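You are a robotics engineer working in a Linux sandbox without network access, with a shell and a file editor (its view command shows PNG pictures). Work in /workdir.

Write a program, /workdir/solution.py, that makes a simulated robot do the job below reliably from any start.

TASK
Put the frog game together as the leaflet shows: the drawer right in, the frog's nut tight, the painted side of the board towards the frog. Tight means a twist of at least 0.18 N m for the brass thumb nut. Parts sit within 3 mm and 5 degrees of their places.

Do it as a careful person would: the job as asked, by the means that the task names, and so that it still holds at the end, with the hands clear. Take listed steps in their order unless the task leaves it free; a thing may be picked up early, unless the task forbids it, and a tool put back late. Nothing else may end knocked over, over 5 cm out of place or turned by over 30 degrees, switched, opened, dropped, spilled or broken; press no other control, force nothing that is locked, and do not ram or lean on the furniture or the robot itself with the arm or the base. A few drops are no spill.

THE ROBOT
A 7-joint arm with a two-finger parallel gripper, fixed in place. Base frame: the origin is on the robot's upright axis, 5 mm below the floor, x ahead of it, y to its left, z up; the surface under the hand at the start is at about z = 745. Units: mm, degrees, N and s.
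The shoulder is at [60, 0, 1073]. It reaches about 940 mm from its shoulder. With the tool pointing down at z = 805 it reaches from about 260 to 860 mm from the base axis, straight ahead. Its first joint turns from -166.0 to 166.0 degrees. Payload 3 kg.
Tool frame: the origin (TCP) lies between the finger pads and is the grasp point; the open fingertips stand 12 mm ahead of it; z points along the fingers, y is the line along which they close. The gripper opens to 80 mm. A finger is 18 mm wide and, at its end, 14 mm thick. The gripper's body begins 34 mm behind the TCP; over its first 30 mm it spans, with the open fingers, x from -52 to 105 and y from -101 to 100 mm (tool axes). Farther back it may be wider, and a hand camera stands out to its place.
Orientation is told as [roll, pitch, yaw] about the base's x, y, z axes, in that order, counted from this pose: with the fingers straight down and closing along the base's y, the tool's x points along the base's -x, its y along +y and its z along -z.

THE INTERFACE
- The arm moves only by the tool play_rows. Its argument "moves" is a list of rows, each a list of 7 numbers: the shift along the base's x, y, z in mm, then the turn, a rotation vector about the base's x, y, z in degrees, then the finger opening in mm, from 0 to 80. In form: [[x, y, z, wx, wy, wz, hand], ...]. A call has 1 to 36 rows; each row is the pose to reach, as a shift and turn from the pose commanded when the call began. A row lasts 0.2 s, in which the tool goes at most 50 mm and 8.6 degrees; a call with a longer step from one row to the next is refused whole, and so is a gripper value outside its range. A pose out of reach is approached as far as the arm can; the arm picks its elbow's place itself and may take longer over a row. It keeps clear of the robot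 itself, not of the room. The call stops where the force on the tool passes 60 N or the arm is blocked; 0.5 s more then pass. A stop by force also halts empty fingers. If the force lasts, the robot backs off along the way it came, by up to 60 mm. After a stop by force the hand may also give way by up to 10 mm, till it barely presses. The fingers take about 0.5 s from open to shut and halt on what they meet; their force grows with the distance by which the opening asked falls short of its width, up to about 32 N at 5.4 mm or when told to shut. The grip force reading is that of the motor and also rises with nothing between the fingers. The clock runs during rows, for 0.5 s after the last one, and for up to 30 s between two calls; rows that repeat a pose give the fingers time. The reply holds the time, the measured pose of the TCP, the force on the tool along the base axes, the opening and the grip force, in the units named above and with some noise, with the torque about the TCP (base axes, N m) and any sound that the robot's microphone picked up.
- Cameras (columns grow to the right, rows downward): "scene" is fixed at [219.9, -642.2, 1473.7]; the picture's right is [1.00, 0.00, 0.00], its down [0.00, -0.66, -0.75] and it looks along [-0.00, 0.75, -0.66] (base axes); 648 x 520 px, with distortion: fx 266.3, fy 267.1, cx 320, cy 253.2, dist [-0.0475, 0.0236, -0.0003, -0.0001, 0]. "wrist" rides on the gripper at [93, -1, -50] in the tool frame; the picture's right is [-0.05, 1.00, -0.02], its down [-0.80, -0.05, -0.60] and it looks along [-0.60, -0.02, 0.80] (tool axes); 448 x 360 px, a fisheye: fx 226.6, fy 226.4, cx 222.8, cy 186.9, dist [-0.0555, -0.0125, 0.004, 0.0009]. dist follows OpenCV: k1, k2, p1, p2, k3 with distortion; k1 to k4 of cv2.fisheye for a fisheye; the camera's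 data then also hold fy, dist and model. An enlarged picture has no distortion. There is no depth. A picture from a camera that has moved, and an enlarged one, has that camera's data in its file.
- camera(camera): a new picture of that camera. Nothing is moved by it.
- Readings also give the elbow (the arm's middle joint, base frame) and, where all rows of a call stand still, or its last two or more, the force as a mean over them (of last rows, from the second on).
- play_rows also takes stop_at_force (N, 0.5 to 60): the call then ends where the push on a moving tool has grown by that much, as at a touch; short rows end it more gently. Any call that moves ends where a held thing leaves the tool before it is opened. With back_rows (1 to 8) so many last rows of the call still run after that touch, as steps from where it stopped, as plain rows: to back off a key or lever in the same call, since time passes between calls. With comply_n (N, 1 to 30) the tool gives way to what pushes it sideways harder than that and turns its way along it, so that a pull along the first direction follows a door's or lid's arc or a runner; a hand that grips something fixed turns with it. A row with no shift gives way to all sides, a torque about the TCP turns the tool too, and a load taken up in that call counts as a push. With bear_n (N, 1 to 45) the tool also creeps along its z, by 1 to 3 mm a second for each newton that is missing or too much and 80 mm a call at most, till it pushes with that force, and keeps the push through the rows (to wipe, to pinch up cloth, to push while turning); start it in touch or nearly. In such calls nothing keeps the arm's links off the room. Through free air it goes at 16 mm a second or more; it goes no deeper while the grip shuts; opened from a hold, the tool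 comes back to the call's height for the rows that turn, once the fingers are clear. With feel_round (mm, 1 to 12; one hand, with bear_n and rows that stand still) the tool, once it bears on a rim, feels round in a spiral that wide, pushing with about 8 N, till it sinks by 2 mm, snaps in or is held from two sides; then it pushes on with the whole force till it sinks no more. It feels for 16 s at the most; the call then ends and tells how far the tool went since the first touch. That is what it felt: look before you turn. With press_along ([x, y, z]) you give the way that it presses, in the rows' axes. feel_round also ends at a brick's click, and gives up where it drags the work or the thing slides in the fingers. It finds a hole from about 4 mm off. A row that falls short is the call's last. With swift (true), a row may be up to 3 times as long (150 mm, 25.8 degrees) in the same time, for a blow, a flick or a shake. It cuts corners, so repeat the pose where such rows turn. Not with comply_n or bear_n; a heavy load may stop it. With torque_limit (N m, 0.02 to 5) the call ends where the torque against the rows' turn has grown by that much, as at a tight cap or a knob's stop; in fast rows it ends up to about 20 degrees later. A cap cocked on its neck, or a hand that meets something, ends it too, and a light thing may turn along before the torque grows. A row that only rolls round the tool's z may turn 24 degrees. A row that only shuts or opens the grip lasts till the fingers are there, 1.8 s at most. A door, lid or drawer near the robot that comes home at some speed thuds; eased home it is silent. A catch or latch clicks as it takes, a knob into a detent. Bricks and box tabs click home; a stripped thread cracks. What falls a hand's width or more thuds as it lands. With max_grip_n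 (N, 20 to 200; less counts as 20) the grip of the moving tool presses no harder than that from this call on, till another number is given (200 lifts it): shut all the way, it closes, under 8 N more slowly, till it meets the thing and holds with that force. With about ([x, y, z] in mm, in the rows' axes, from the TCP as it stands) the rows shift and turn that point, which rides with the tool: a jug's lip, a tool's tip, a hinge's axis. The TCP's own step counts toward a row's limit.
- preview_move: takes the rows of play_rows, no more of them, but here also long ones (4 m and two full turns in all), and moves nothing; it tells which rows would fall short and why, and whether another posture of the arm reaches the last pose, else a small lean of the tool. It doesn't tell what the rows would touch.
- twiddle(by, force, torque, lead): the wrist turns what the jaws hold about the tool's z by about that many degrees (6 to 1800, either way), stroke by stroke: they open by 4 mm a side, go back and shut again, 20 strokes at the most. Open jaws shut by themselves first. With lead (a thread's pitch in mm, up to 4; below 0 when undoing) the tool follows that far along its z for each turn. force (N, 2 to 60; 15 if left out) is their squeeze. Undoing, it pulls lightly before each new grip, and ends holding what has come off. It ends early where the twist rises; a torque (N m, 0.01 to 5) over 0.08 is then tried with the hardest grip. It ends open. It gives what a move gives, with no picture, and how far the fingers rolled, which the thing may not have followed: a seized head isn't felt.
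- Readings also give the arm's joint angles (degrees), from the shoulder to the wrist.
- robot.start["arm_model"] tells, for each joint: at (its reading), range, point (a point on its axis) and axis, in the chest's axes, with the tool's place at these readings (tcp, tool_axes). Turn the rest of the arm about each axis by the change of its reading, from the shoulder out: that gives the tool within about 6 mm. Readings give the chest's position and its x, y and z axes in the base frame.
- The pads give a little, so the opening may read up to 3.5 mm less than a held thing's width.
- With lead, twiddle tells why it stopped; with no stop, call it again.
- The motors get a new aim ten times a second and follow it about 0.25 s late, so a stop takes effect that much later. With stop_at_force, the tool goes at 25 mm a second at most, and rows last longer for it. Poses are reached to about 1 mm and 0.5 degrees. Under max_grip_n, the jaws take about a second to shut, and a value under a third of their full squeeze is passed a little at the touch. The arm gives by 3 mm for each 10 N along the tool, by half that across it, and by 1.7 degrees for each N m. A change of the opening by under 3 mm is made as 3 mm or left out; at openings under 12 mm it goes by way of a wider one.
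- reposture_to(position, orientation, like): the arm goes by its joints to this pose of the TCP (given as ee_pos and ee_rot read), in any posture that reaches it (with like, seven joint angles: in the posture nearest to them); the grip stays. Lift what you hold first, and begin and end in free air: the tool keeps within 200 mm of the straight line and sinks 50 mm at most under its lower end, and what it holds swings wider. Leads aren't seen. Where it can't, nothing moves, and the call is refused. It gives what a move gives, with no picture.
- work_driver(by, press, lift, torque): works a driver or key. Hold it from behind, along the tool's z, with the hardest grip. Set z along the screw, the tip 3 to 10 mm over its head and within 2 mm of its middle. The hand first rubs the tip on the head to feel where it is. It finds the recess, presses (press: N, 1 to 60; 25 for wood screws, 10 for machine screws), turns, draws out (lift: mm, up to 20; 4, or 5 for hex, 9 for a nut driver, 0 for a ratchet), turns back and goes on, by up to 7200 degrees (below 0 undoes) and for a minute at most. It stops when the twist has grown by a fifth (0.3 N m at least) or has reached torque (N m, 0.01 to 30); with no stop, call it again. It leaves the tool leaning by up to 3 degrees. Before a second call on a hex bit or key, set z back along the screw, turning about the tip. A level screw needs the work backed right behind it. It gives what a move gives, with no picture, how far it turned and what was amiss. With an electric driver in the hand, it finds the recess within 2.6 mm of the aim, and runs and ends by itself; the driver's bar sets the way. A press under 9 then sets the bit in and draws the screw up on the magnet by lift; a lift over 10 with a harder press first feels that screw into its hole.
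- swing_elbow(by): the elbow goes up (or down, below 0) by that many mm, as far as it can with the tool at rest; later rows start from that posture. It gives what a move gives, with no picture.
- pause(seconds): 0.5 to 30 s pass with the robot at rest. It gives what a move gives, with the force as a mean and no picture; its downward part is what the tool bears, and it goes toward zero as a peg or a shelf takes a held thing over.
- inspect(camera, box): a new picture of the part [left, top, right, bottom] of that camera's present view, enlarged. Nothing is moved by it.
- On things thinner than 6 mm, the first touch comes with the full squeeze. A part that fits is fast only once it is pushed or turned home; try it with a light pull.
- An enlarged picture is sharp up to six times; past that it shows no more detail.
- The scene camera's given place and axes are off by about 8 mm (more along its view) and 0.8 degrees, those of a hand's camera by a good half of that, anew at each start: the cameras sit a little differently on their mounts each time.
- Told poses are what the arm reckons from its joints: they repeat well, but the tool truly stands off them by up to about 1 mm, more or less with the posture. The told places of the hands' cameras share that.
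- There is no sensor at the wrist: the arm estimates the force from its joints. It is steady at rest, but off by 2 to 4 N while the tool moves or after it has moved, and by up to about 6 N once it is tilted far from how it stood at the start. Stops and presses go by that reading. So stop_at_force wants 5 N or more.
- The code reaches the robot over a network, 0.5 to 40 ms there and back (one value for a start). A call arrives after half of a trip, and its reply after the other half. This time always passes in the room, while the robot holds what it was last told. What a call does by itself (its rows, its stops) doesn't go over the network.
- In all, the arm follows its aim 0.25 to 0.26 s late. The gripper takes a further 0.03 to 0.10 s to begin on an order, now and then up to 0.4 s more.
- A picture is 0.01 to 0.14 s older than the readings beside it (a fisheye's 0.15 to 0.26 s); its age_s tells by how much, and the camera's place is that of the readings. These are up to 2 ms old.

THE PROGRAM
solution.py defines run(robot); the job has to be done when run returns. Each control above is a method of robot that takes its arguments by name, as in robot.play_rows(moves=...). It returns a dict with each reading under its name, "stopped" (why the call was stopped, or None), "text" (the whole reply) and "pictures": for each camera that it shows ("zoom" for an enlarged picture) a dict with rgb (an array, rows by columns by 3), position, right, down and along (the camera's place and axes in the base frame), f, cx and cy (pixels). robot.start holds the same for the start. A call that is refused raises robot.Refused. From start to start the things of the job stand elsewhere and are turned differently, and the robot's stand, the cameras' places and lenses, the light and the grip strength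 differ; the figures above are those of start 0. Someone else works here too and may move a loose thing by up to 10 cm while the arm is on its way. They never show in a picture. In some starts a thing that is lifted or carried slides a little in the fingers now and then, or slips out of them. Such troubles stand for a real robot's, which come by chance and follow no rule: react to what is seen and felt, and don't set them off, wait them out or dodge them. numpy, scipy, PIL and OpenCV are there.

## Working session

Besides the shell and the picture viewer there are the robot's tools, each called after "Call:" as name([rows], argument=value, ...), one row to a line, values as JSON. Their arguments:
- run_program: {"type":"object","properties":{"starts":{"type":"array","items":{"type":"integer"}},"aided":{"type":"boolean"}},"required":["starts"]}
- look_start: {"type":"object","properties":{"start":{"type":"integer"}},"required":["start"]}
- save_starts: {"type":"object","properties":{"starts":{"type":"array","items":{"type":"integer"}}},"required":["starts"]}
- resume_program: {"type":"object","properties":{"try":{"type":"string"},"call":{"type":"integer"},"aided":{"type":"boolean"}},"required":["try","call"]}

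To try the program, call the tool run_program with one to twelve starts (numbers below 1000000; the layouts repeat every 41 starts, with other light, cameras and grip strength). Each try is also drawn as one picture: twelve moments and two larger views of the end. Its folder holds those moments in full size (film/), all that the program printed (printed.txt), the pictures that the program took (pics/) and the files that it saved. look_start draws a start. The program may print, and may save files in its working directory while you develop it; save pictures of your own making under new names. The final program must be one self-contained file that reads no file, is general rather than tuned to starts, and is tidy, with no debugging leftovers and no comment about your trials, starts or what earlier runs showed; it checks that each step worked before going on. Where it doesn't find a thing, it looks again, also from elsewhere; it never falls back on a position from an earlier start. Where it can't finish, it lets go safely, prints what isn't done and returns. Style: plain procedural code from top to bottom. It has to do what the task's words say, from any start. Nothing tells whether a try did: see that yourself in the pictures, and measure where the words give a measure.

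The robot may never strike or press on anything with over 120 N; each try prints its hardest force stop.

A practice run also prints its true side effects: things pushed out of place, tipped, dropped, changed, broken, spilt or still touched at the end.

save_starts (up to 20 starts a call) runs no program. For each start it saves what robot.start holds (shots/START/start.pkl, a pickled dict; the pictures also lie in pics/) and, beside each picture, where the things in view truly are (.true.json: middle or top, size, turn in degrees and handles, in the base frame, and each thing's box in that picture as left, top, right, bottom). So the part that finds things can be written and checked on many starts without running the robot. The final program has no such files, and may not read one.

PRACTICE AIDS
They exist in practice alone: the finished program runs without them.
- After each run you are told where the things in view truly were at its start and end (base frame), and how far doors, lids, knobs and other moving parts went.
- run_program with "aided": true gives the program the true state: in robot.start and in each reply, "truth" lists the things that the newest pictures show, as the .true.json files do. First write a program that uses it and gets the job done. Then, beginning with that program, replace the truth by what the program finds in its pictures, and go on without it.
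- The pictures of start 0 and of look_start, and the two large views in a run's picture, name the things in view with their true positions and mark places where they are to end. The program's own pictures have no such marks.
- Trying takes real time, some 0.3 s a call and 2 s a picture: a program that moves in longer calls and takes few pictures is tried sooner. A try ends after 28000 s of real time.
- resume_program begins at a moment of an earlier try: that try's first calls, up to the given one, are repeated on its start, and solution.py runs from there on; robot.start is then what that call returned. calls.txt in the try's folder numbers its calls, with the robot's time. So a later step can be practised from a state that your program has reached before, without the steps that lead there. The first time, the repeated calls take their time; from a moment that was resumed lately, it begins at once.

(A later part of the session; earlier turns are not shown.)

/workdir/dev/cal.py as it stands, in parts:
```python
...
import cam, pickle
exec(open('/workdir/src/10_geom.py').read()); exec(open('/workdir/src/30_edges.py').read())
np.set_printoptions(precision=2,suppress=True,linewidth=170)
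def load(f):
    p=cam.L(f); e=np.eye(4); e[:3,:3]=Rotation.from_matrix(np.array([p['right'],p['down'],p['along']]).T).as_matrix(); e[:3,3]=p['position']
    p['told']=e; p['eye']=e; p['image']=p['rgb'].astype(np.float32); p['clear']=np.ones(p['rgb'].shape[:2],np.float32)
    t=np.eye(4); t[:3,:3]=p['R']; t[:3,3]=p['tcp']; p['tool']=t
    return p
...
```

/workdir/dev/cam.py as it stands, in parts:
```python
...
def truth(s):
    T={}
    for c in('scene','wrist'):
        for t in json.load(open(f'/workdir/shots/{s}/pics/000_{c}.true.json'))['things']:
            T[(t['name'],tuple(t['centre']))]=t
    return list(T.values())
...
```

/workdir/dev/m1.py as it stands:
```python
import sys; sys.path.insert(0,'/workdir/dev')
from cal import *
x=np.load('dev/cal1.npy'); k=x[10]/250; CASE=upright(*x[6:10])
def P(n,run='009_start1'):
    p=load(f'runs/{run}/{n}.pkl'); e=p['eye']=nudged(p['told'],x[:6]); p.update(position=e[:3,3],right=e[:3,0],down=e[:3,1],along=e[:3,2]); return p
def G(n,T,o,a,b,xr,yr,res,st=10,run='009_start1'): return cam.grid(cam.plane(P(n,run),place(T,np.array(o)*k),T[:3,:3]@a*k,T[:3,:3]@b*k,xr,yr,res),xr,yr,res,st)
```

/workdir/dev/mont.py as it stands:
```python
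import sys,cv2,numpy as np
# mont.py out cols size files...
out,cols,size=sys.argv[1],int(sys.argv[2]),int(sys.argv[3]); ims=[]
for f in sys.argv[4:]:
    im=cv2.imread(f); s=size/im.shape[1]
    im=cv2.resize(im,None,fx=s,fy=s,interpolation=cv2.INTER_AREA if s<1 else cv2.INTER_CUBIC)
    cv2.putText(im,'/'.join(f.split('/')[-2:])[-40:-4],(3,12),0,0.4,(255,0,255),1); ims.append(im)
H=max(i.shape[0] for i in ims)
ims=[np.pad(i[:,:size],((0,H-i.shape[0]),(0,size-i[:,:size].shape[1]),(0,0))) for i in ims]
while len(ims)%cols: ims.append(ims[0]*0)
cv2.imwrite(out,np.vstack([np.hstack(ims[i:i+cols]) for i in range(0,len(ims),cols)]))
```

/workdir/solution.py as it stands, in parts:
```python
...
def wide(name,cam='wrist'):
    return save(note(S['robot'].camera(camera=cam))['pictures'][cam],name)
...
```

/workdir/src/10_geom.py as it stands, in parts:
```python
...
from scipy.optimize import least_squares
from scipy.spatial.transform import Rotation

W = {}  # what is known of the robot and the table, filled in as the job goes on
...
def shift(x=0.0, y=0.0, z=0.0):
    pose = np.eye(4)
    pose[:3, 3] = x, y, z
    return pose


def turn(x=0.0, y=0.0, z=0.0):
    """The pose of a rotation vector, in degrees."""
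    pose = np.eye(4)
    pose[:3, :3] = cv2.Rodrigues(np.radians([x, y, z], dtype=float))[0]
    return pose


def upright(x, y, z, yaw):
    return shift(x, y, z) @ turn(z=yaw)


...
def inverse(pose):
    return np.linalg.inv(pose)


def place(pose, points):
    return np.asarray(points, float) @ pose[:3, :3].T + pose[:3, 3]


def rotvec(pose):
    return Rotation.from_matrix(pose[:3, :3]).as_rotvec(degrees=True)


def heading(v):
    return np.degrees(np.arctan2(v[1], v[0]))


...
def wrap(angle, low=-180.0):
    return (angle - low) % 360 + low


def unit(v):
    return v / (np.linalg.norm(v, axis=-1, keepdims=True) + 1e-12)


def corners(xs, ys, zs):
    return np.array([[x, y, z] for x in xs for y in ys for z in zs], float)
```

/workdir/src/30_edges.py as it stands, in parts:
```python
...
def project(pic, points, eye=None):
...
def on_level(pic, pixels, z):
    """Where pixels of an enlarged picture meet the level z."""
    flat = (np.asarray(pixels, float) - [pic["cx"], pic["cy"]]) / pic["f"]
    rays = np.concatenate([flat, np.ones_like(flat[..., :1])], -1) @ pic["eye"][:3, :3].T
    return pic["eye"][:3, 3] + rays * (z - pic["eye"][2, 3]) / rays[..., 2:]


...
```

View /tmp/a.png

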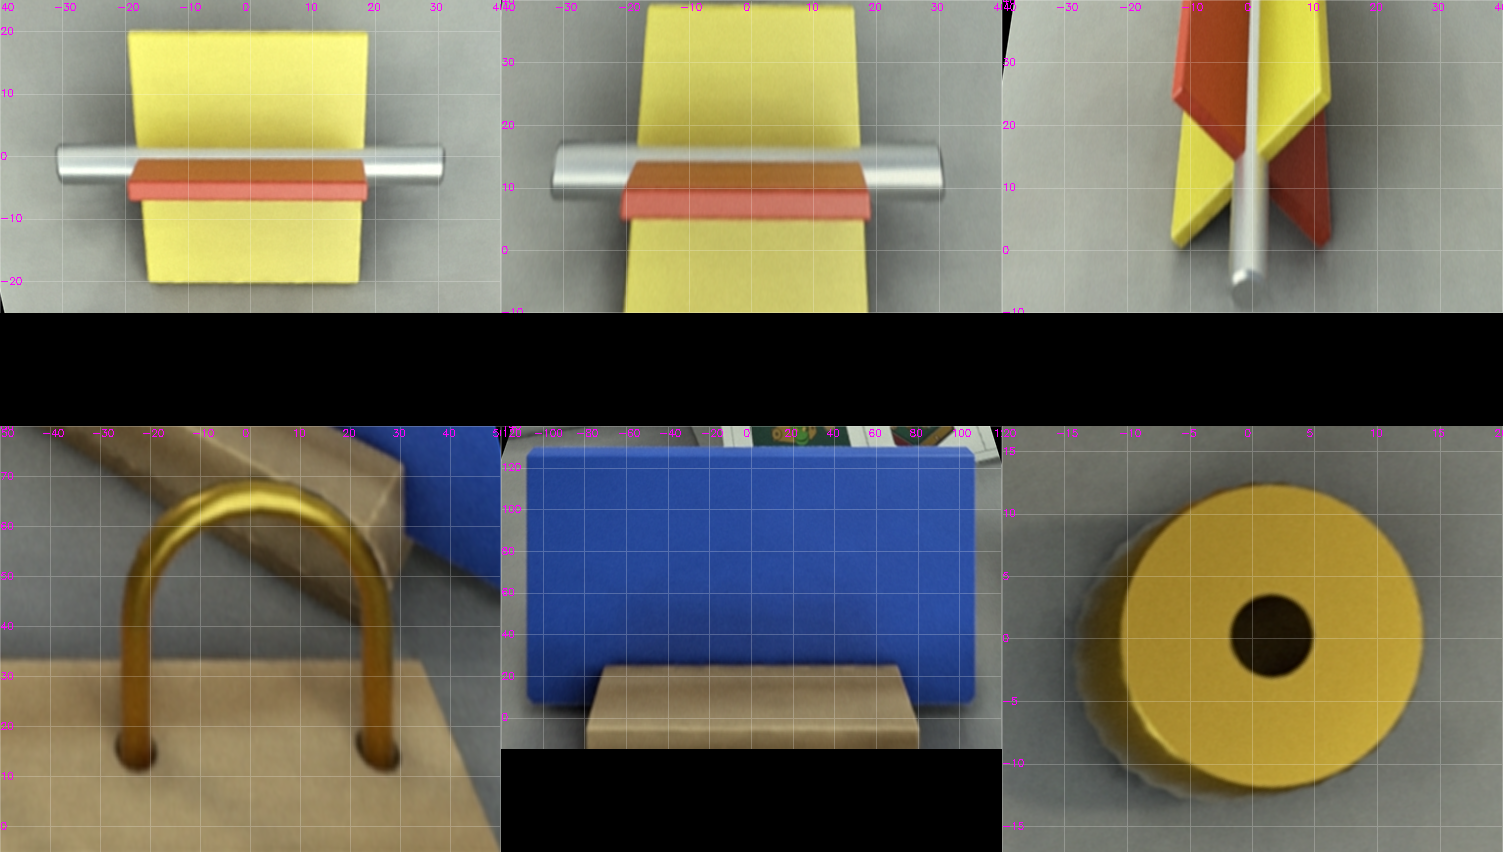

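```bash
cd /workdir
cat > src/20_motion.py <<'E'
# ---------------------------------------------------------------- moving the arm

# The hand's frame is the tool's turned upright: z runs up the fingers, the camera is at -x.
SHOULDER = np.array([60.0, 0.0, 1073.0])


def call(control, **arguments):
    """Use a control of the robot and keep its readings."""
    reply = getattr(W["robot"], control)(**arguments)
    if "ee_pos" in reply:
        W["hand"] = shift(*reply["ee_pos"])
        W["hand"][:3, :3] = Rotation.from_euler("xyz", reply["ee_rot"], degrees=True).as_matrix()
        W["gap"], W["joints"] = reply["finger_gap"], reply["joint angles"]
        W["force"], W["torque"] = np.array(reply["wrist_force"]), np.array(reply["wrist_torque"])
    return reply


def bearing(point):
    return heading(point[:2] - SHOULDER[:2])


def radius(point):
    return np.linalg.norm(point[:2] - SHOULDER[:2])


def polar(angle, distance, z):
    return np.array([*(SHOULDER + distance * turn(z=angle)[:3, 0])[:2], z])


def twist_and_lean(pose):
    """The hand's turn about the upright, counted from its bearing, and the rest of its rotation."""
    q = Rotation.from_matrix(pose[:3, :3]).as_quat()
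    yaw = 2 * np.degrees(np.arctan2(q[2], q[3]))
    away = bearing(pose[:3, 3])
    return wrap(yaw - away, -135), rotvec(turn(z=-away) @ pose @ turn(z=away - yaw))


def wrist_of(pose):
    flange = place(pose, [0, 0, 207])
    inward = SHOULDER - flange
    return flange + 88 * unit(inward - pose[:3, 2] * (inward @ pose[:3, 2]))


def in_reach(pose):
    stretch = np.linalg.norm(wrist_of(pose) - SHOULDER)
    return 215 < stretch < 712 and -108 < twist_and_lean(pose)[0] < 198


def between(a, b, step, step_turn):
    """Evenly spaced poses on the straight way from a to b."""
    way, spin = b[:3, 3] - a[:3, 3], rotvec(b @ inverse(a))
    n = int(max(np.linalg.norm(way) / step, np.linalg.norm(spin) / step_turn)) + 1
    return [shift(*(a[:3, 3] + way * t)) @ turn(*(spin * t)) @ shift(*-a[:3, 3]) @ a
            for t in np.arange(1, n + 1) / n]


def play(rows, **options):
    moves = [[*map(float, row), float(W["opening"])] for row in rows]
    return call("play_rows", moves=moves, **options)["stopped"]


def move(*poses, step=40.0, step_turn=7.5, **options):
    """Go through the poses in straight lines. Returns why the arm stopped early, or None."""
    path = [W["hand"]]
    for pose in poses:
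        path += between(path[-1], pose, step, step_turn)
    for first in range(1, len(path), 36):
        start = path[first - 1]
        rows = [[*(p[:3, 3] - start[:3, 3]), *rotvec(p @ inverse(start))] for p in path[first:first + 36]]
        stopped = play(rows, **options)
        if stopped:
            return stopped
    return None


def off_by(a, b):
    return np.linalg.norm(a[:3, 3] - b[:3, 3]), np.linalg.norm(rotvec(a @ inverse(b)))


def settle(pose):
    """Take out what the joints' friction left of the way to a pose."""
    for _ in range(3):
        distance, angle = off_by(W["hand"], pose)
        if distance < 0.45 and angle < 0.35:
            break
        play([0.7 * np.r_[pose[:3, 3] - W["hand"][:3, 3], rotvec(pose @ inverse(W["hand"]))]])


def fingers(opening, **options):
    W["opening"] = float(np.clip(opening, 0, 80))
    play([np.zeros(6)] * 2, **options)


def arc(a, b, height, pull=0.0):
    """A way from a up to the height, round the robot (pull mm nearer to it) and down to b."""
    (twist_a, lean_a), (twist_b, lean_b) = twist_and_lean(a), twist_and_lean(b)
    twist_a = wrap(twist_a, -W["joints"][6] - 180)
    start = np.r_[bearing(a[:3, 3]), radius(a[:3, 3]), max(a[2, 3], height), twist_a, lean_a]
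    end = np.r_[bearing(b[:3, 3]), radius(b[:3, 3]), max(b[2, 3], height), twist_b, lean_b]
    change = np.abs(end - start)
    spin = abs(end[0] + end[3] - start[0] - start[3]) + np.linalg.norm(change[4:])
    n = int(max((change[0] * 13 + change[1] + change[2] + 3 * pull) / 38, spin / 7)) + 1
    path = []
    for t in np.linspace(0, 1, n + 1):
        away, distance, z, twist, *lean = start + t * (end - start)
        point = polar(away, distance - pull * np.sin(np.pi * t), z)
        path.append(upright(*point, away) @ turn(*lean) @ turn(z=twist))
    return path + [b]


E
cat > dev/dbg.py <<'E'
import pickle
def sh(t=''): print(t,W['hand'][:3,3],np.round(Rotation.from_matrix(W['hand'][:3,:3]).as_euler('xyz',degrees=True),1),'F',W['force'],W['torque'],'gap',W['gap'],'j',W['joints'][2],W['joints'][6])
def scene(P,rad,name):
    if 'sc' not in W: W['sc']=W['robot'].start['pictures'].get('scene') or W['robot'].camera(camera='scene')['pictures']['scene']
    pic=W['sc']; d=np.asarray(P,float)-pic['position']; x,y,z=d@pic['right'],d@pic['down'],d@pic['along']
    u,v=x/z,y/z; k=pic['dist']; r2=u*u+v*v; g=1+k[0]*r2+k[1]*r2**2; u,v=pic['cx']+pic['f']*u*g,pic['cy']+pic['f']*v*g; h=pic['f']*rad/z
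    try: cv2.imwrite(name+'.png',W['robot'].inspect(camera='scene',box=[float(x) for x in (u-h*1.25,v-h,u+h*1.25,v+h)])['pictures']['zoom']['rgb'][:,:,::-1])
    except W['robot'].Refused as e: print(e)
def keep(name,box=None):
    r=W['robot'].camera(camera='wrist') if box is None else W['robot'].inspect(camera='wrist',box=box)
    pic=dict(list(r['pictures'].values())[0]); pic.update(hand=W['hand'],gap=W['gap'],T=r.get('truth'))
    pickle.dump(pic,open(name+'.pkl','wb')); cv2.imwrite(name+'.png',pic['rgb'][:,:,::-1]); return pic
def tr(pic,n): print([(t['centre'],t['yaw'],t['tilt'],t['foot_top_z']) for t in pic['T'] if n in t['name']])
E
cat > dev/e7.py <<'E'
def trav(p,h=950): 
    s=move(*arc(W['hand'],p,h))
    if s: print(s)
def run(robot):
    W['robot']=robot; W['opening']=80; call('pause',seconds=.5); k=1.052
    C=upright(605.56,215.5,820.6,-39.3); z=820.6-69*k
    D=upright(368.8,476.2,z,-146.8); g=upright(37.5*k,-15,41*k-14,90)
    W['opening']=30
    trav(shift(z=60)@D@g); settle(shift(z=60)@D@g); move(D@g,step=15); settle(D@g); sh(); fingers(0); sh('grip')
    keep('d_g'); move(shift(z=40)@D@g,step=10); sh('lift'); tr(keep('d_l'),'drawer')
    T=lambda d:C@shift(0,(-80-81.5)*k+d,-57.5*k)@g
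    trav(T(-15),980); settle(T(-15)); sh('front'); tr(keep('d_f'),'drawer'); keep('d_fz',[20,120,428,360]); scene(place(C,[0,-100,-40]),130,'s1')
    print(move(T(60),step=5,stop_at_force=8)); sh('in'); p=keep('d_in');tr(p,'drawer');tr(p,'case'); scene(place(C,[0,-100,-40]),130,'s2')
    fingers(25); move(shift(z=80)@W['hand']); p=keep('d_r');tr(p,'drawer');tr(p,'case')
    W['opening']=0
    Pp=lambda y:C@shift(0,y,-36*k+3)@turn(z=90)@turn(y=-20)
    move(shift(z=60)@Pp(-225),Pp(-225));
    for y in (-150,-125,-115,-110,-105,-100): print(move(Pp(y),step=5,stop_at_force=15)); sh(y)
    move(Pp(-130),shift(z=100)@Pp(-150));p=keep('d_e');tr(p,'drawer');tr(p,'case'); scene(place(C,[0,-100,-40]),130,'s3')
E
cat src/10_geom.py src/20_motion.py dev/dbg.py dev/e7.py > solution.py
```

```text
(no output)
```

Call:
run_program(starts=[1], aided=true)

```text
start 1: the program ran to its end; ended at 38 s after 32 calls; force stops 0; side effects: none; picture: runs/012_start1/film.png
truly, at the start (base frame, mm): frog game case middle [606.0, 215.0, 810.0], turned -39.0 degrees; scoring drawer middle [369.0, 476.0, 771.0], turned -147.0 degrees; green frog middle [650.0, -142.0, 778.0], turned -111.0 degrees; paddle wheel middle [714.0, 508.0, 761.0], turned -116.0 degrees; painted back board middle [867.0, -2.0, 817.0], turned 142.0 degrees; brass hoop middle [755.0, -29.0, 788.0], turned 102.0 degrees; brass hoop middle [774.0, -122.0, 788.0], turned 102.0 degrees; brass thumb nut middle [746.0, -188.0, 755.0], turned 3.0 degrees
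truly, at the end (base frame, mm): frog game case middle [613.0, 224.0, 810.0], turned -39.0 degrees; scoring drawer middle [604.0, 213.0, 780.0], turned -39.0 degrees; green frog middle [650.0, -142.0, 778.0], turned -111.0 degrees; paddle wheel middle [714.0, 508.0, 761.0], turned -116.0 degrees; painted back board middle [867.0, -2.0, 817.0], turned 142.0 degrees; brass hoop middle [755.0, -29.0, 788.0], turned 102.0 degrees; brass hoop middle [774.0, -122.0, 788.0], turned 102.0 degrees; brass thumb nut middle [746.0, -188.0, 755.0], turned 3.0 degrees; drilled block middle [764.0, -75.0, 757.0], turned -78.0 degrees; grooved block middle [867.0, -2.0, 761.0], turned -38.0 degrees
 [327.6 466.8 777.1] [ -0.1  -0.1 -56.8] F [ 0.1 -1.3  0.8] [ 0.15  0.11 -0.08] gap 29.6 j -7.8 110.0
grip [327.6 466.8 777. ] [ -0.1   0.4 -56.9] F [-1.2 -2.   0.5] [-0.02 -0.11 -0.03] gap 6.4 j -7.2 109.5
lift [327.3 468.  817.1] [  0.2  -0.3 -56.8] F [-0.9 -0.9 -1.7] [ 0.06 -0.09 -0.21] gap 6.4 j -12.8 109.6
[([369.0, 477.0, 811.0], -147.0, 1, [786.0, 837.0])]
front [509.5  35.6 789.4] [ 0.1  0.2 50.8] F [ 0.7 -1.6 -2.9] [-0.06 -0.14  0.04] gap 6.4 j -30.9 -72.4
[([488.0, 72.0, 783.0], -39.0, 0, [760.0, 807.0])]
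None
in [556.5  94.2 789. ] [-0.1 -0.2 50.8] F [-1.6 -2.1 -2.8] [ 0.12 -0.28 -0.06] gap 6.4 j -29.2 -64.4
[([535.0, 131.0, 783.0], -39.0, 1, [758.0, 807.0])]
[([606.0, 215.0, 810.0], -40.0, 0, [747.0, 873.0])]
[([534.0, 129.0, 778.0], -39.0, 6, [746.0, 809.0])]
[([606.0, 215.0, 810.0], -40.0, 0, [747.0, 873.0])]
None
-150 [510.9  99.4 785.9] [ -0.  -19.8  51. ] F [-1.7 -1.2 -0.3] [ 0.05 -0.32 -0.22] gap 0.0 j -18.2 -117.5
None
-125 [526.2 117.9 785.5] [  0.  -20.3  50.9] F [-1.9  0.3 -1.1] [-0.21 -0.31 -0.36] gap 0.0 j -19.2 -114.3
None
-115 [532.3 127.  786. ] [  0.1 -19.8  50.4] F [-2.  -1.8 -0.9] [-0.28 -0.38 -0.35] gap 0.0 j -19.0 -110.6
None
-110 [535.1 127.9 784.7] [  0.  -20.2  50.7] F [-7.4 -6.2  0.5] [-0.42 -0.36 -0.29] gap 0.0 j -18.7 -111.4
None
-105 [538.6 134.4 785.7] [ -0.  -19.9  50.6] F [-7.7 -7.7 -0.7] [-0.26 -0.42 -0.33] gap 0.0 j -18.7 -109.0
None
-100 [542.2 137.2 785.1] [  0.  -19.8  50.5] F [-8.5 -6.4 -0.5] [-0.33 -0.35 -0.36] gap 0.0 j -18.6 -108.1
[([604.0, 213.0, 780.0], -39.0, 0, [757.0, 804.0])]
[([613.0, 224.0, 810.0], -39.0, 0, [747.0, 873.0])]
```

```bash
cd /workdir
cat > /tmp/t.py <<'E'
import sys; sys.path.insert(0,'/workdir/dev')
from m1 import *
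z=x[8]-69*k; F=upright(649.6,-141.5,z,-110.6)@shift(-17.3*k,4.7*k,0)
pics=[P('f0'),P('f1'),P('f2'),P('f3')]+[P(n,'006_start1') for n in('frog','frog_top','frog_side')]
data=[]
for p in pics:
    h=cv2.cvtColor(p['image']/255,cv2.COLOR_RGB2HSV); g=((h[...,0]>88)&(h[...,0]<140)&(h[...,1]>.25))
    c=project(p,place(F,[0,0,30])); r=48*p['f']/np.linalg.norm(p['eye'][:3,3]-place(F,[0,0,30]))
    uv=corners(np.linspace(c[0]-r,c[0]+r,70),np.linspace(c[1]-r,c[1]+r,70),[0])[:,:2]; uv=uv[(uv.min(1)>0)&(uv.max(1)<447)]
    i=uv.round().astype(int); uv=i*1.
    hh=h[i[:,1],i[:,0]]; m=g[i[:,1],i[:,0]]|((np.abs(wrap(hh[:,0]))<20)&(hh[:,1]>.4))
    e=place(inverse(F),p['eye'][:3,3])/k; d=unit(place(inverse(F),on_level(p,uv,z))/k-e)
    keepm=np.ones(len(d),bool)
    for sx in(-11,11): keepm&=np.linalg.norm(np.cross(np.array([sx,-3,53])-e,d),axis=1)>8
    data.append((e,d[keepm],m[keepm]))
q0=np.array([[0,4,22,18,20,18,0],[0,-15,30,19,18,7,0],[0,-12,45,19,18,7,-30],[19,9,12,6,16,10,0],[15,-15,14,4,4,11,0.]])
def dist(q,e,d):
    R=turn(x=q[6])[:3,:3]; a=(e-q[:3])@R/q[3:6]; b=d@R/q[3:6]; t=-(b@a)/(b*b).sum(1); c=a+t[:,None]*b; n=np.linalg.norm(c,axis=1)
    return (n-1)*n/np.linalg.norm(c/q[3:6],axis=1)
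def f(v):
    q=v.reshape(5,7); o=[((q-q0)/[3,6,6,4,4,3,20]).ravel(),q[:3,0]*3]
    qs=list(q)+[q[3]*[-1,1,1,1,1,1,1],q[4]*[-1,1,1,1,1,1,1]]
    for e,d,m in data:
        s=np.min([dist(a,e,d) for a in qs],0); o.append(2*(1/(1+np.exp(np.clip(s/.5,-30,30)))-m))
    return np.concatenate(o)
r=least_squares(f,q0.ravel(),max_nfev=40); print(r.x.reshape(5,7),r.cost,sum(len(d[2]) for d in data))
E
python3 /tmp/t.py
```

```text
[[ -0.39   5.44  18.16  18.14  19.17  15.59  -7.21]
 [ -0.15 -16.94  30.27  18.78  17.87   6.9   10.87]
 [  0.01  -9.3   44.99  19.47  19.11   7.11 -44.25]
 [ 16.68   7.32  16.32   6.74  15.78  10.16   2.21]
 [ 13.88 -15.77  21.57   4.78   4.84  15.44  -8.44]] 1276.7358122336686 32380
```

```bash
cd /workdir; cp src/30_edges.py dev/old_edges.py; sed -i 's#/workdir/src/30_edges.py#/workdir/dev/old_edges.py#' dev/cal.py; cat > src/15_shapes.py <<'E'
# ---------------------------------------------------------------- shapes

# A shape is a list of convex solids, each a colour, its corners and the planes of its faces.

def solid(colour, points):
    hull = ConvexHull(np.array(points, float))
    return colour, hull.points[hull.vertices], np.unique(hull.equations.round(6), axis=0)


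def block(colour, xs, ys, zs):
    return solid(colour, corners(xs, ys, zs))


def ring(centre, r, axis=Z, n=24):
    u = unit(np.cross(axis, X if abs(axis[0]) < 0.9 else Y))
    a = np.linspace(0, 2 * np.pi, n, endpoint=False)[:, None]
    return np.array(centre) + r * (np.cos(a) * u + np.sin(a) * np.cross(axis, u))


def rod(colour, a, b, r, n=12):
    axis = unit(np.subtract(b, a, dtype=float))
    return solid(colour, [*ring(a, r, axis, n), *ring(b, r, axis, n)])


def egg(colour, centre, radii, lean=0.0):
    ball = np.vstack([ring(Z * np.sin(a), np.cos(a), n=12) for a in np.linspace(-1.4, 1.4, 7)])
    return solid(colour, place(shift(*centre) @ turn(x=lean), 1.015 * ball * radii))


def moved(shape, pose):
    return [solid(colour, place(pose, points)) for colour, points, _ in shape]


DECK = 69.0  # the case's frame is the middle of its deck, this high over the table
HOLES = np.array([[-80, -45, 0], [-80, 20, 0], [0, -45, 0], [80, -45, 0]], float)
SIDES = (-1, 1)
WIRE = [(24, 0, 0), *[(24 * np.cos(a), 0, 37.8 + 24 * np.sin(a)) for a in np.linspace(0, np.pi, 11)],
        (-24, 0, 0)]
SHAPES = {
    "case": [block("red", (-125, 125), (-80, 80), (-66, -14)),
             block("deck", (-125, 125), (-80, 80), (-14, 0)),
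             *[rod("white", h, h + 0.05 * Z, 17.95, 32) for h in HOLES],
             *[rod("hole", h, h + 0.1 * Z, 15.85, 32) for h in HOLES],
             *[block("wood", (100 * s, 122 * s), (55.5, 79.5), (0, 50)) for s in SIDES],
             *[block("any", (19 * s, 23.5 * s), (-53.8, -36.2), (0, 35)) for s in SIDES]],
    "drawer": [block("wood", (-112, 112), (-54.5, 75.5), (0, 4)),
               *[block("wood", (x - 3, x + 3), (-54.5, 75.5), (0, 41)) for x in (-109, -37.5, 37.5, 109)],
               block("wood", (-109, 109), (75.5, 81.5), (0, 41)),
               block("yellow", (-112, 112), (-62.5, -54.5), (2, 44.5)),
               rod("wood", (0, -81.5, 22), (0, -74, 22), 10)],
    "frog": [solid("brass", [(x, y * s, z) for x, y in ((-40.5, 12), (-24, 24), (24, 24), (74.5, 12))
                             for s in SIDES for z in (0, 4)]),
             egg("green", (0, 5, 19), (18, 19, 16)),
             egg("green", (0, -17, 30), (19, 18, 7), 10),
             egg("green", (0, -9, 45), (19.5, 19, 7), -44),
             *[egg("green", (17 * s, 7, 15), (6.7, 16, 10)) for s in SIDES],
             *[egg("green", (14 * s, -16, 19), (4.5, 4.5, 15)) for s in SIDES],
             *[egg("any", (11 * s, -3, 53), (5.5, 5.5, 5.5)) for s in SIDES]],
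    "nut": [rod("brass", (0, 0, 0), (0, 0, 14), 12.1, 32), rod("hole", (0, 0, -0.1), (0, 0, 14.1), 3.3, 16)],
    "wheel": [*[solid(colour, place(turn(x=a), corners((-18, 18), (2.5, 17), (-1.3, 1.3))))
                for colour, a in (("yellow", 45), ("red", 135), ("yellow", 225), ("red", 315))],
              rod("any", (-31, 0, 0), (31, 0, 0), 3)],
    "hoop": [rod("brass", a, b, 3.05) for a, b in zip(WIRE, WIRE[1:])],
    "board": [block("blue", (-108, 108), (-4, 4), (0, 120))],
    "groove": [block("wood", (-70, 70), (5 * s, 30 * s), (0, 26)) for s in SIDES],
    "drilled": [block("wood", (-85, 85), (-18, 18), (0, 18))],
}
SHAPES["rack"] = SHAPES["drilled"] + [s for x in (-45, 45) for s in moved(SHAPES["hoop"], shift(x, 0, 6))]


def shape_of(name):
    return SHAPES[name.split()[-1]]


def points_of(name, pose):
    return place(pose, np.vstack([points for _, points, _ in shape_of(name)]) * W["k"])


def hand_solids(gap):
    """The corners of the pads, the fingers and the hand's body, in the hand's frame."""
    solids = [corners((-22, 22), (-101, 101), (34, 95))]
    for s in SIDES:
        y = s * (gap / 2 + np.array([0, 14.5, 8, 12, 26.5]))
        solids.append(corners((-9.3, 9.3), y[:2], (-12.2, 6)))
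        solids.append(np.vstack([corners((-9.3, 9.3), y[1:3], [6]), corners((-10.5, 10.5), y[3:], (23, 36))]))
    return solids


E
sed -i 's/^from scipy.spatial.transform import Rotation/from scipy.spatial import ConvexHull\nfrom scipy.spatial.transform import Rotation/' src/10_geom.py
cat > /tmp/t.py <<'E'
import sys; sys.path.insert(0,'/workdir/dev')
from cal import *
exec(open('src/15_shapes.py').read())
import collections
N={'frog game case':('case',(0,0,9.5)),'scoring drawer':('drawer',(0,0,-22.25)),'green frog':('frog',(-17,5.6,-29.3)),'paddle wheel':('wheel',(0,0,0)),'painted back board':('board',(0,0,-60)),'brass thumb nut':('nut',(0,0,-7)),'drilled block':('drilled',(0,0,-9)),'brass hoop':('hoop',(0,0,-32.4))}
ims=[]
for run,s in [('008',s) for s in(3,6,9,16,28,30)]+[('011',s) for s in(1,10,19,34,32)]:
  for nm in (['sv0','sv1','sv2'],['sz0','sz1','sz2'] if run=='008' else ['c0','c1','c3']):
    A=collections.defaultdict(list); gs=[]
    for n in nm:
        p=load(f'runs/{run}_start{s}/{n}.pkl'); T=cam.truth(s); k=T[0]['size'][0]/250
        im=p['image']; h=cv2.cvtColor(im/255,cv2.COLOR_RGB2HSV); m=(h[...,1]<.35)&(h[...,2]>.2)&(h[...,2]<.95); g=np.median(im[m]/im[m].mean(1,keepdims=True),0); gs.append(np.r_[g,np.median(im[m])])
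        h=cv2.cvtColor((im/g/255).astype(np.float32),cv2.COLOR_RGB2HSV)
        lab=np.zeros(im.shape[:2],np.uint8); cols=['-']
        for t in T:
            if t['name'] not in N: continue
            nn,o=N[t['name']]; pose=upright(*t['centre'],t['yaw'])@shift(*np.array(o)*k)
            for c,pts,_ in SHAPES[nn]:
                c=nn[:3]+'.'+c[:3]
                if c not in cols: cols.append(c)
                uv=project(p,place(pose,pts*k))
                if np.abs(uv).max()<3000: cv2.fillConvexPoly(lab,cv2.convexHull(uv.round().astype(np.int32)),cols.index(c))
        for i,c in enumerate(cols): A[c]+=list(h[cv2.erode((lab==i).astype(np.uint8),np.ones((3,3)))>0])
    print(s,nm[0],gs[0],gs[2][:3],' '.join(f"{c}:{np.median(np.array(A[c])[:,0]):.0f}/{np.median(np.array(A[c])[:,1]):.2f}" for c in ('cas.dec','dra.woo','dra.yel','fro.bra','fro.gre','nut.bra','boa.blu') if len(A[c])))
E
python3 /tmp/t.py
```

```text
3 sv0 [  1.03   0.95   1.01 132.  ] [1.03 0.96 1.01] cas.dec:155/0.41 dra.woo:29/0.45 dra.yel:35/0.75 fro.bra:46/0.69 fro.gre:103/0.56 nut.bra:40/0.48 boa.blu:222/0.69
3 sz0 [  1.01   0.97   1.02 152.  ] [1.01 0.98 1.02] cas.dec:156/0.39 dra.woo:31/0.42 dra.yel:37/0.69 fro.bra:48/0.69 fro.gre:106/0.53 nut.bra:220/0.67 boa.blu:222/0.65
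6 sv0 [  1.     0.95   1.05 142.  ] [1.   0.95 1.06] cas.dec:156/0.44 dra.woo:33/0.52 dra.yel:41/0.72 fro.bra:44/0.74 fro.gre:103/0.57 nut.bra:43/0.42 boa.blu:223/0.76
6 sz0 [  0.99   1.01   1.   178.  ] [0.98 1.01 1.  ] cas.dec:158/0.36 dra.woo:36/0.41 dra.yel:50/0.56 fro.bra:48/0.63 fro.gre:104/0.48 nut.bra:48/0.44 boa.blu:222/0.65
9 sv0 [  0.98   0.96   1.05 101.  ] [0.97 0.97 1.06] cas.dec:164/0.44 dra.woo:36/0.49 dra.yel:47/0.74 fro.bra:44/0.72 fro.gre:98/0.60 nut.bra:42/0.44 boa.blu:221/0.73
9 sz0 [  0.97   1.03   1.01 118.  ] [0.96 1.03 1.01] cas.dec:162/0.38 dra.woo:36/0.39 dra.yel:46/0.57 fro.bra:44/0.63 fro.gre:98/0.56 nut.bra:44/0.49 boa.blu:217/0.65
16 sv0 [  1.02   0.96   1.01 110.  ] [1.02 0.97 1.02] cas.dec:162/0.40 dra.woo:34/0.50 dra.yel:51/0.60 fro.bra:41/0.64 fro.gre:101/0.54 nut.bra:42/0.39 boa.blu:224/0.67
16 sz0 [  1.04   1.     0.96 124.  ] [1.03 1.01 0.96] cas.dec:155/0.36 dra.woo:31/0.41 dra.yel:49/0.52 fro.bra:40/0.61 fro.gre:96/0.53 nut.bra:41/0.48 boa.blu:219/0.61
28 sv0 [  1.03   1.     0.97 135.  ] [1.01 1.   0.99] cas.dec:162/0.38 dra.woo:28/0.42 dra.yel:42/0.66 fro.bra:40/0.62 fro.gre:98/0.58 nut.bra:45/0.32 boa.blu:218/0.58
28 sz0 [  0.99   1.     1.01 148.  ] [0.97 1.   1.02] cas.dec:169/0.38 dra.woo:33/0.42 dra.yel:48/0.66 fro.bra:46/0.67 fro.gre:102/0.57 nut.bra:50/0.45 boa.blu:220/0.61
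30 sv0 [  0.99   0.94   1.07 126.  ] [0.97 0.95 1.08] cas.dec:163/0.39 dra.woo:37/0.45 dra.yel:47/0.63 fro.bra:45/0.62 fro.gre:100/0.52 nut.bra:46/0.46 boa.blu:221/0.72
30 sz0 [  1.     0.98   1.02 139.  ] [0.99 0.99 1.03] cas.dec:162/0.40 dra.woo:36/0.44 dra.yel:51/0.63 fro.bra:44/0.65 fro.gre:101/0.52 nut.bra:45/0.61 boa.blu:218/0.73
1 sv0 [  1.     0.97   1.03 125.  ] [0.99 0.97 1.04] cas.dec:160/0.40 dra.woo:30/0.46 dra.yel:34/0.74 fro.bra:42/0.65 fro.gre:95/0.57 nut.bra:39/0.49 boa.blu:222/0.76
1 c0 [  0.99   1.03   0.98 167.  ] [0.99 1.03 0.98] cas.dec:164/0.35 dra.woo:33/0.48 fro.bra:88/0.01 boa.blu:225/0.29
10 sv0 [  0.98   0.98   1.04 140.  ] [0.97 0.98 1.05] cas.dec:164/0.41 dra.woo:33/0.49 dra.yel:42/0.89 fro.bra:48/0.58 fro.gre:100/0.55 nut.bra:213/0.02 boa.blu:218/0.51
10 c0 [  0.94   1.01   1.04 153.  ] [0.94 1.01 1.04] cas.dec:157/0.34 dra.woo:31/0.39 dra.yel:31/0.55 fro.bra:48/0.48 fro.gre:101/0.47 nut.bra:49/0.01 boa.blu:58/0.42
19 sv0 [  0.98   1.03   0.99 116.  ] [0.97 1.03 1.  ] cas.dec:161/0.40 dra.woo:33/0.47 dra.yel:41/0.83 fro.bra:45/0.63 fro.gre:101/0.50 nut.bra:42/0.48 boa.blu:221/0.49
19 c0 [  0.94   0.97   1.09 127.  ] [0.94 0.97 1.09] cas.dec:162/0.43 dra.woo:37/0.53 fro.bra:57/0.70 fro.gre:103/0.57 nut.bra:41/0.40 boa.blu:207/0.11
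34 sv0 [ 0.9   0.99  1.11 99.  ] [0.91 0.99 1.1 ] cas.dec:164/0.44 dra.woo:31/0.44 dra.yel:37/0.81 fro.bra:44/0.73 fro.gre:103/0.58 nut.bra:43/0.54 boa.blu:218/0.68
34 c0 [  0.91   1.01   1.08 115.  ] [0.91 1.01 1.08] cas.dec:158/0.42 dra.woo:30/0.40 dra.yel:202/0.18 fro.bra:44/0.65 fro.gre:101/0.60 nut.bra:40/0.58 boa.blu:214/0.72
32 sv0 [  0.99   1.01   1.   148.  ] [0.98 1.01 1.01] cas.dec:160/0.42 dra.woo:33/0.47 dra.yel:46/0.69 fro.bra:46/0.70 fro.gre:103/0.55 nut.bra:44/0.55 boa.blu:222/0.71
32 c0 [  0.97   1.01   1.02 150.  ] [0.97 1.01 1.02] cas.dec:155/0.36 dra.woo:30/0.40 dra.yel:44/0.65 fro.bra:47/0.63 fro.gre:98/0.50 boa.blu:168/0.35
```

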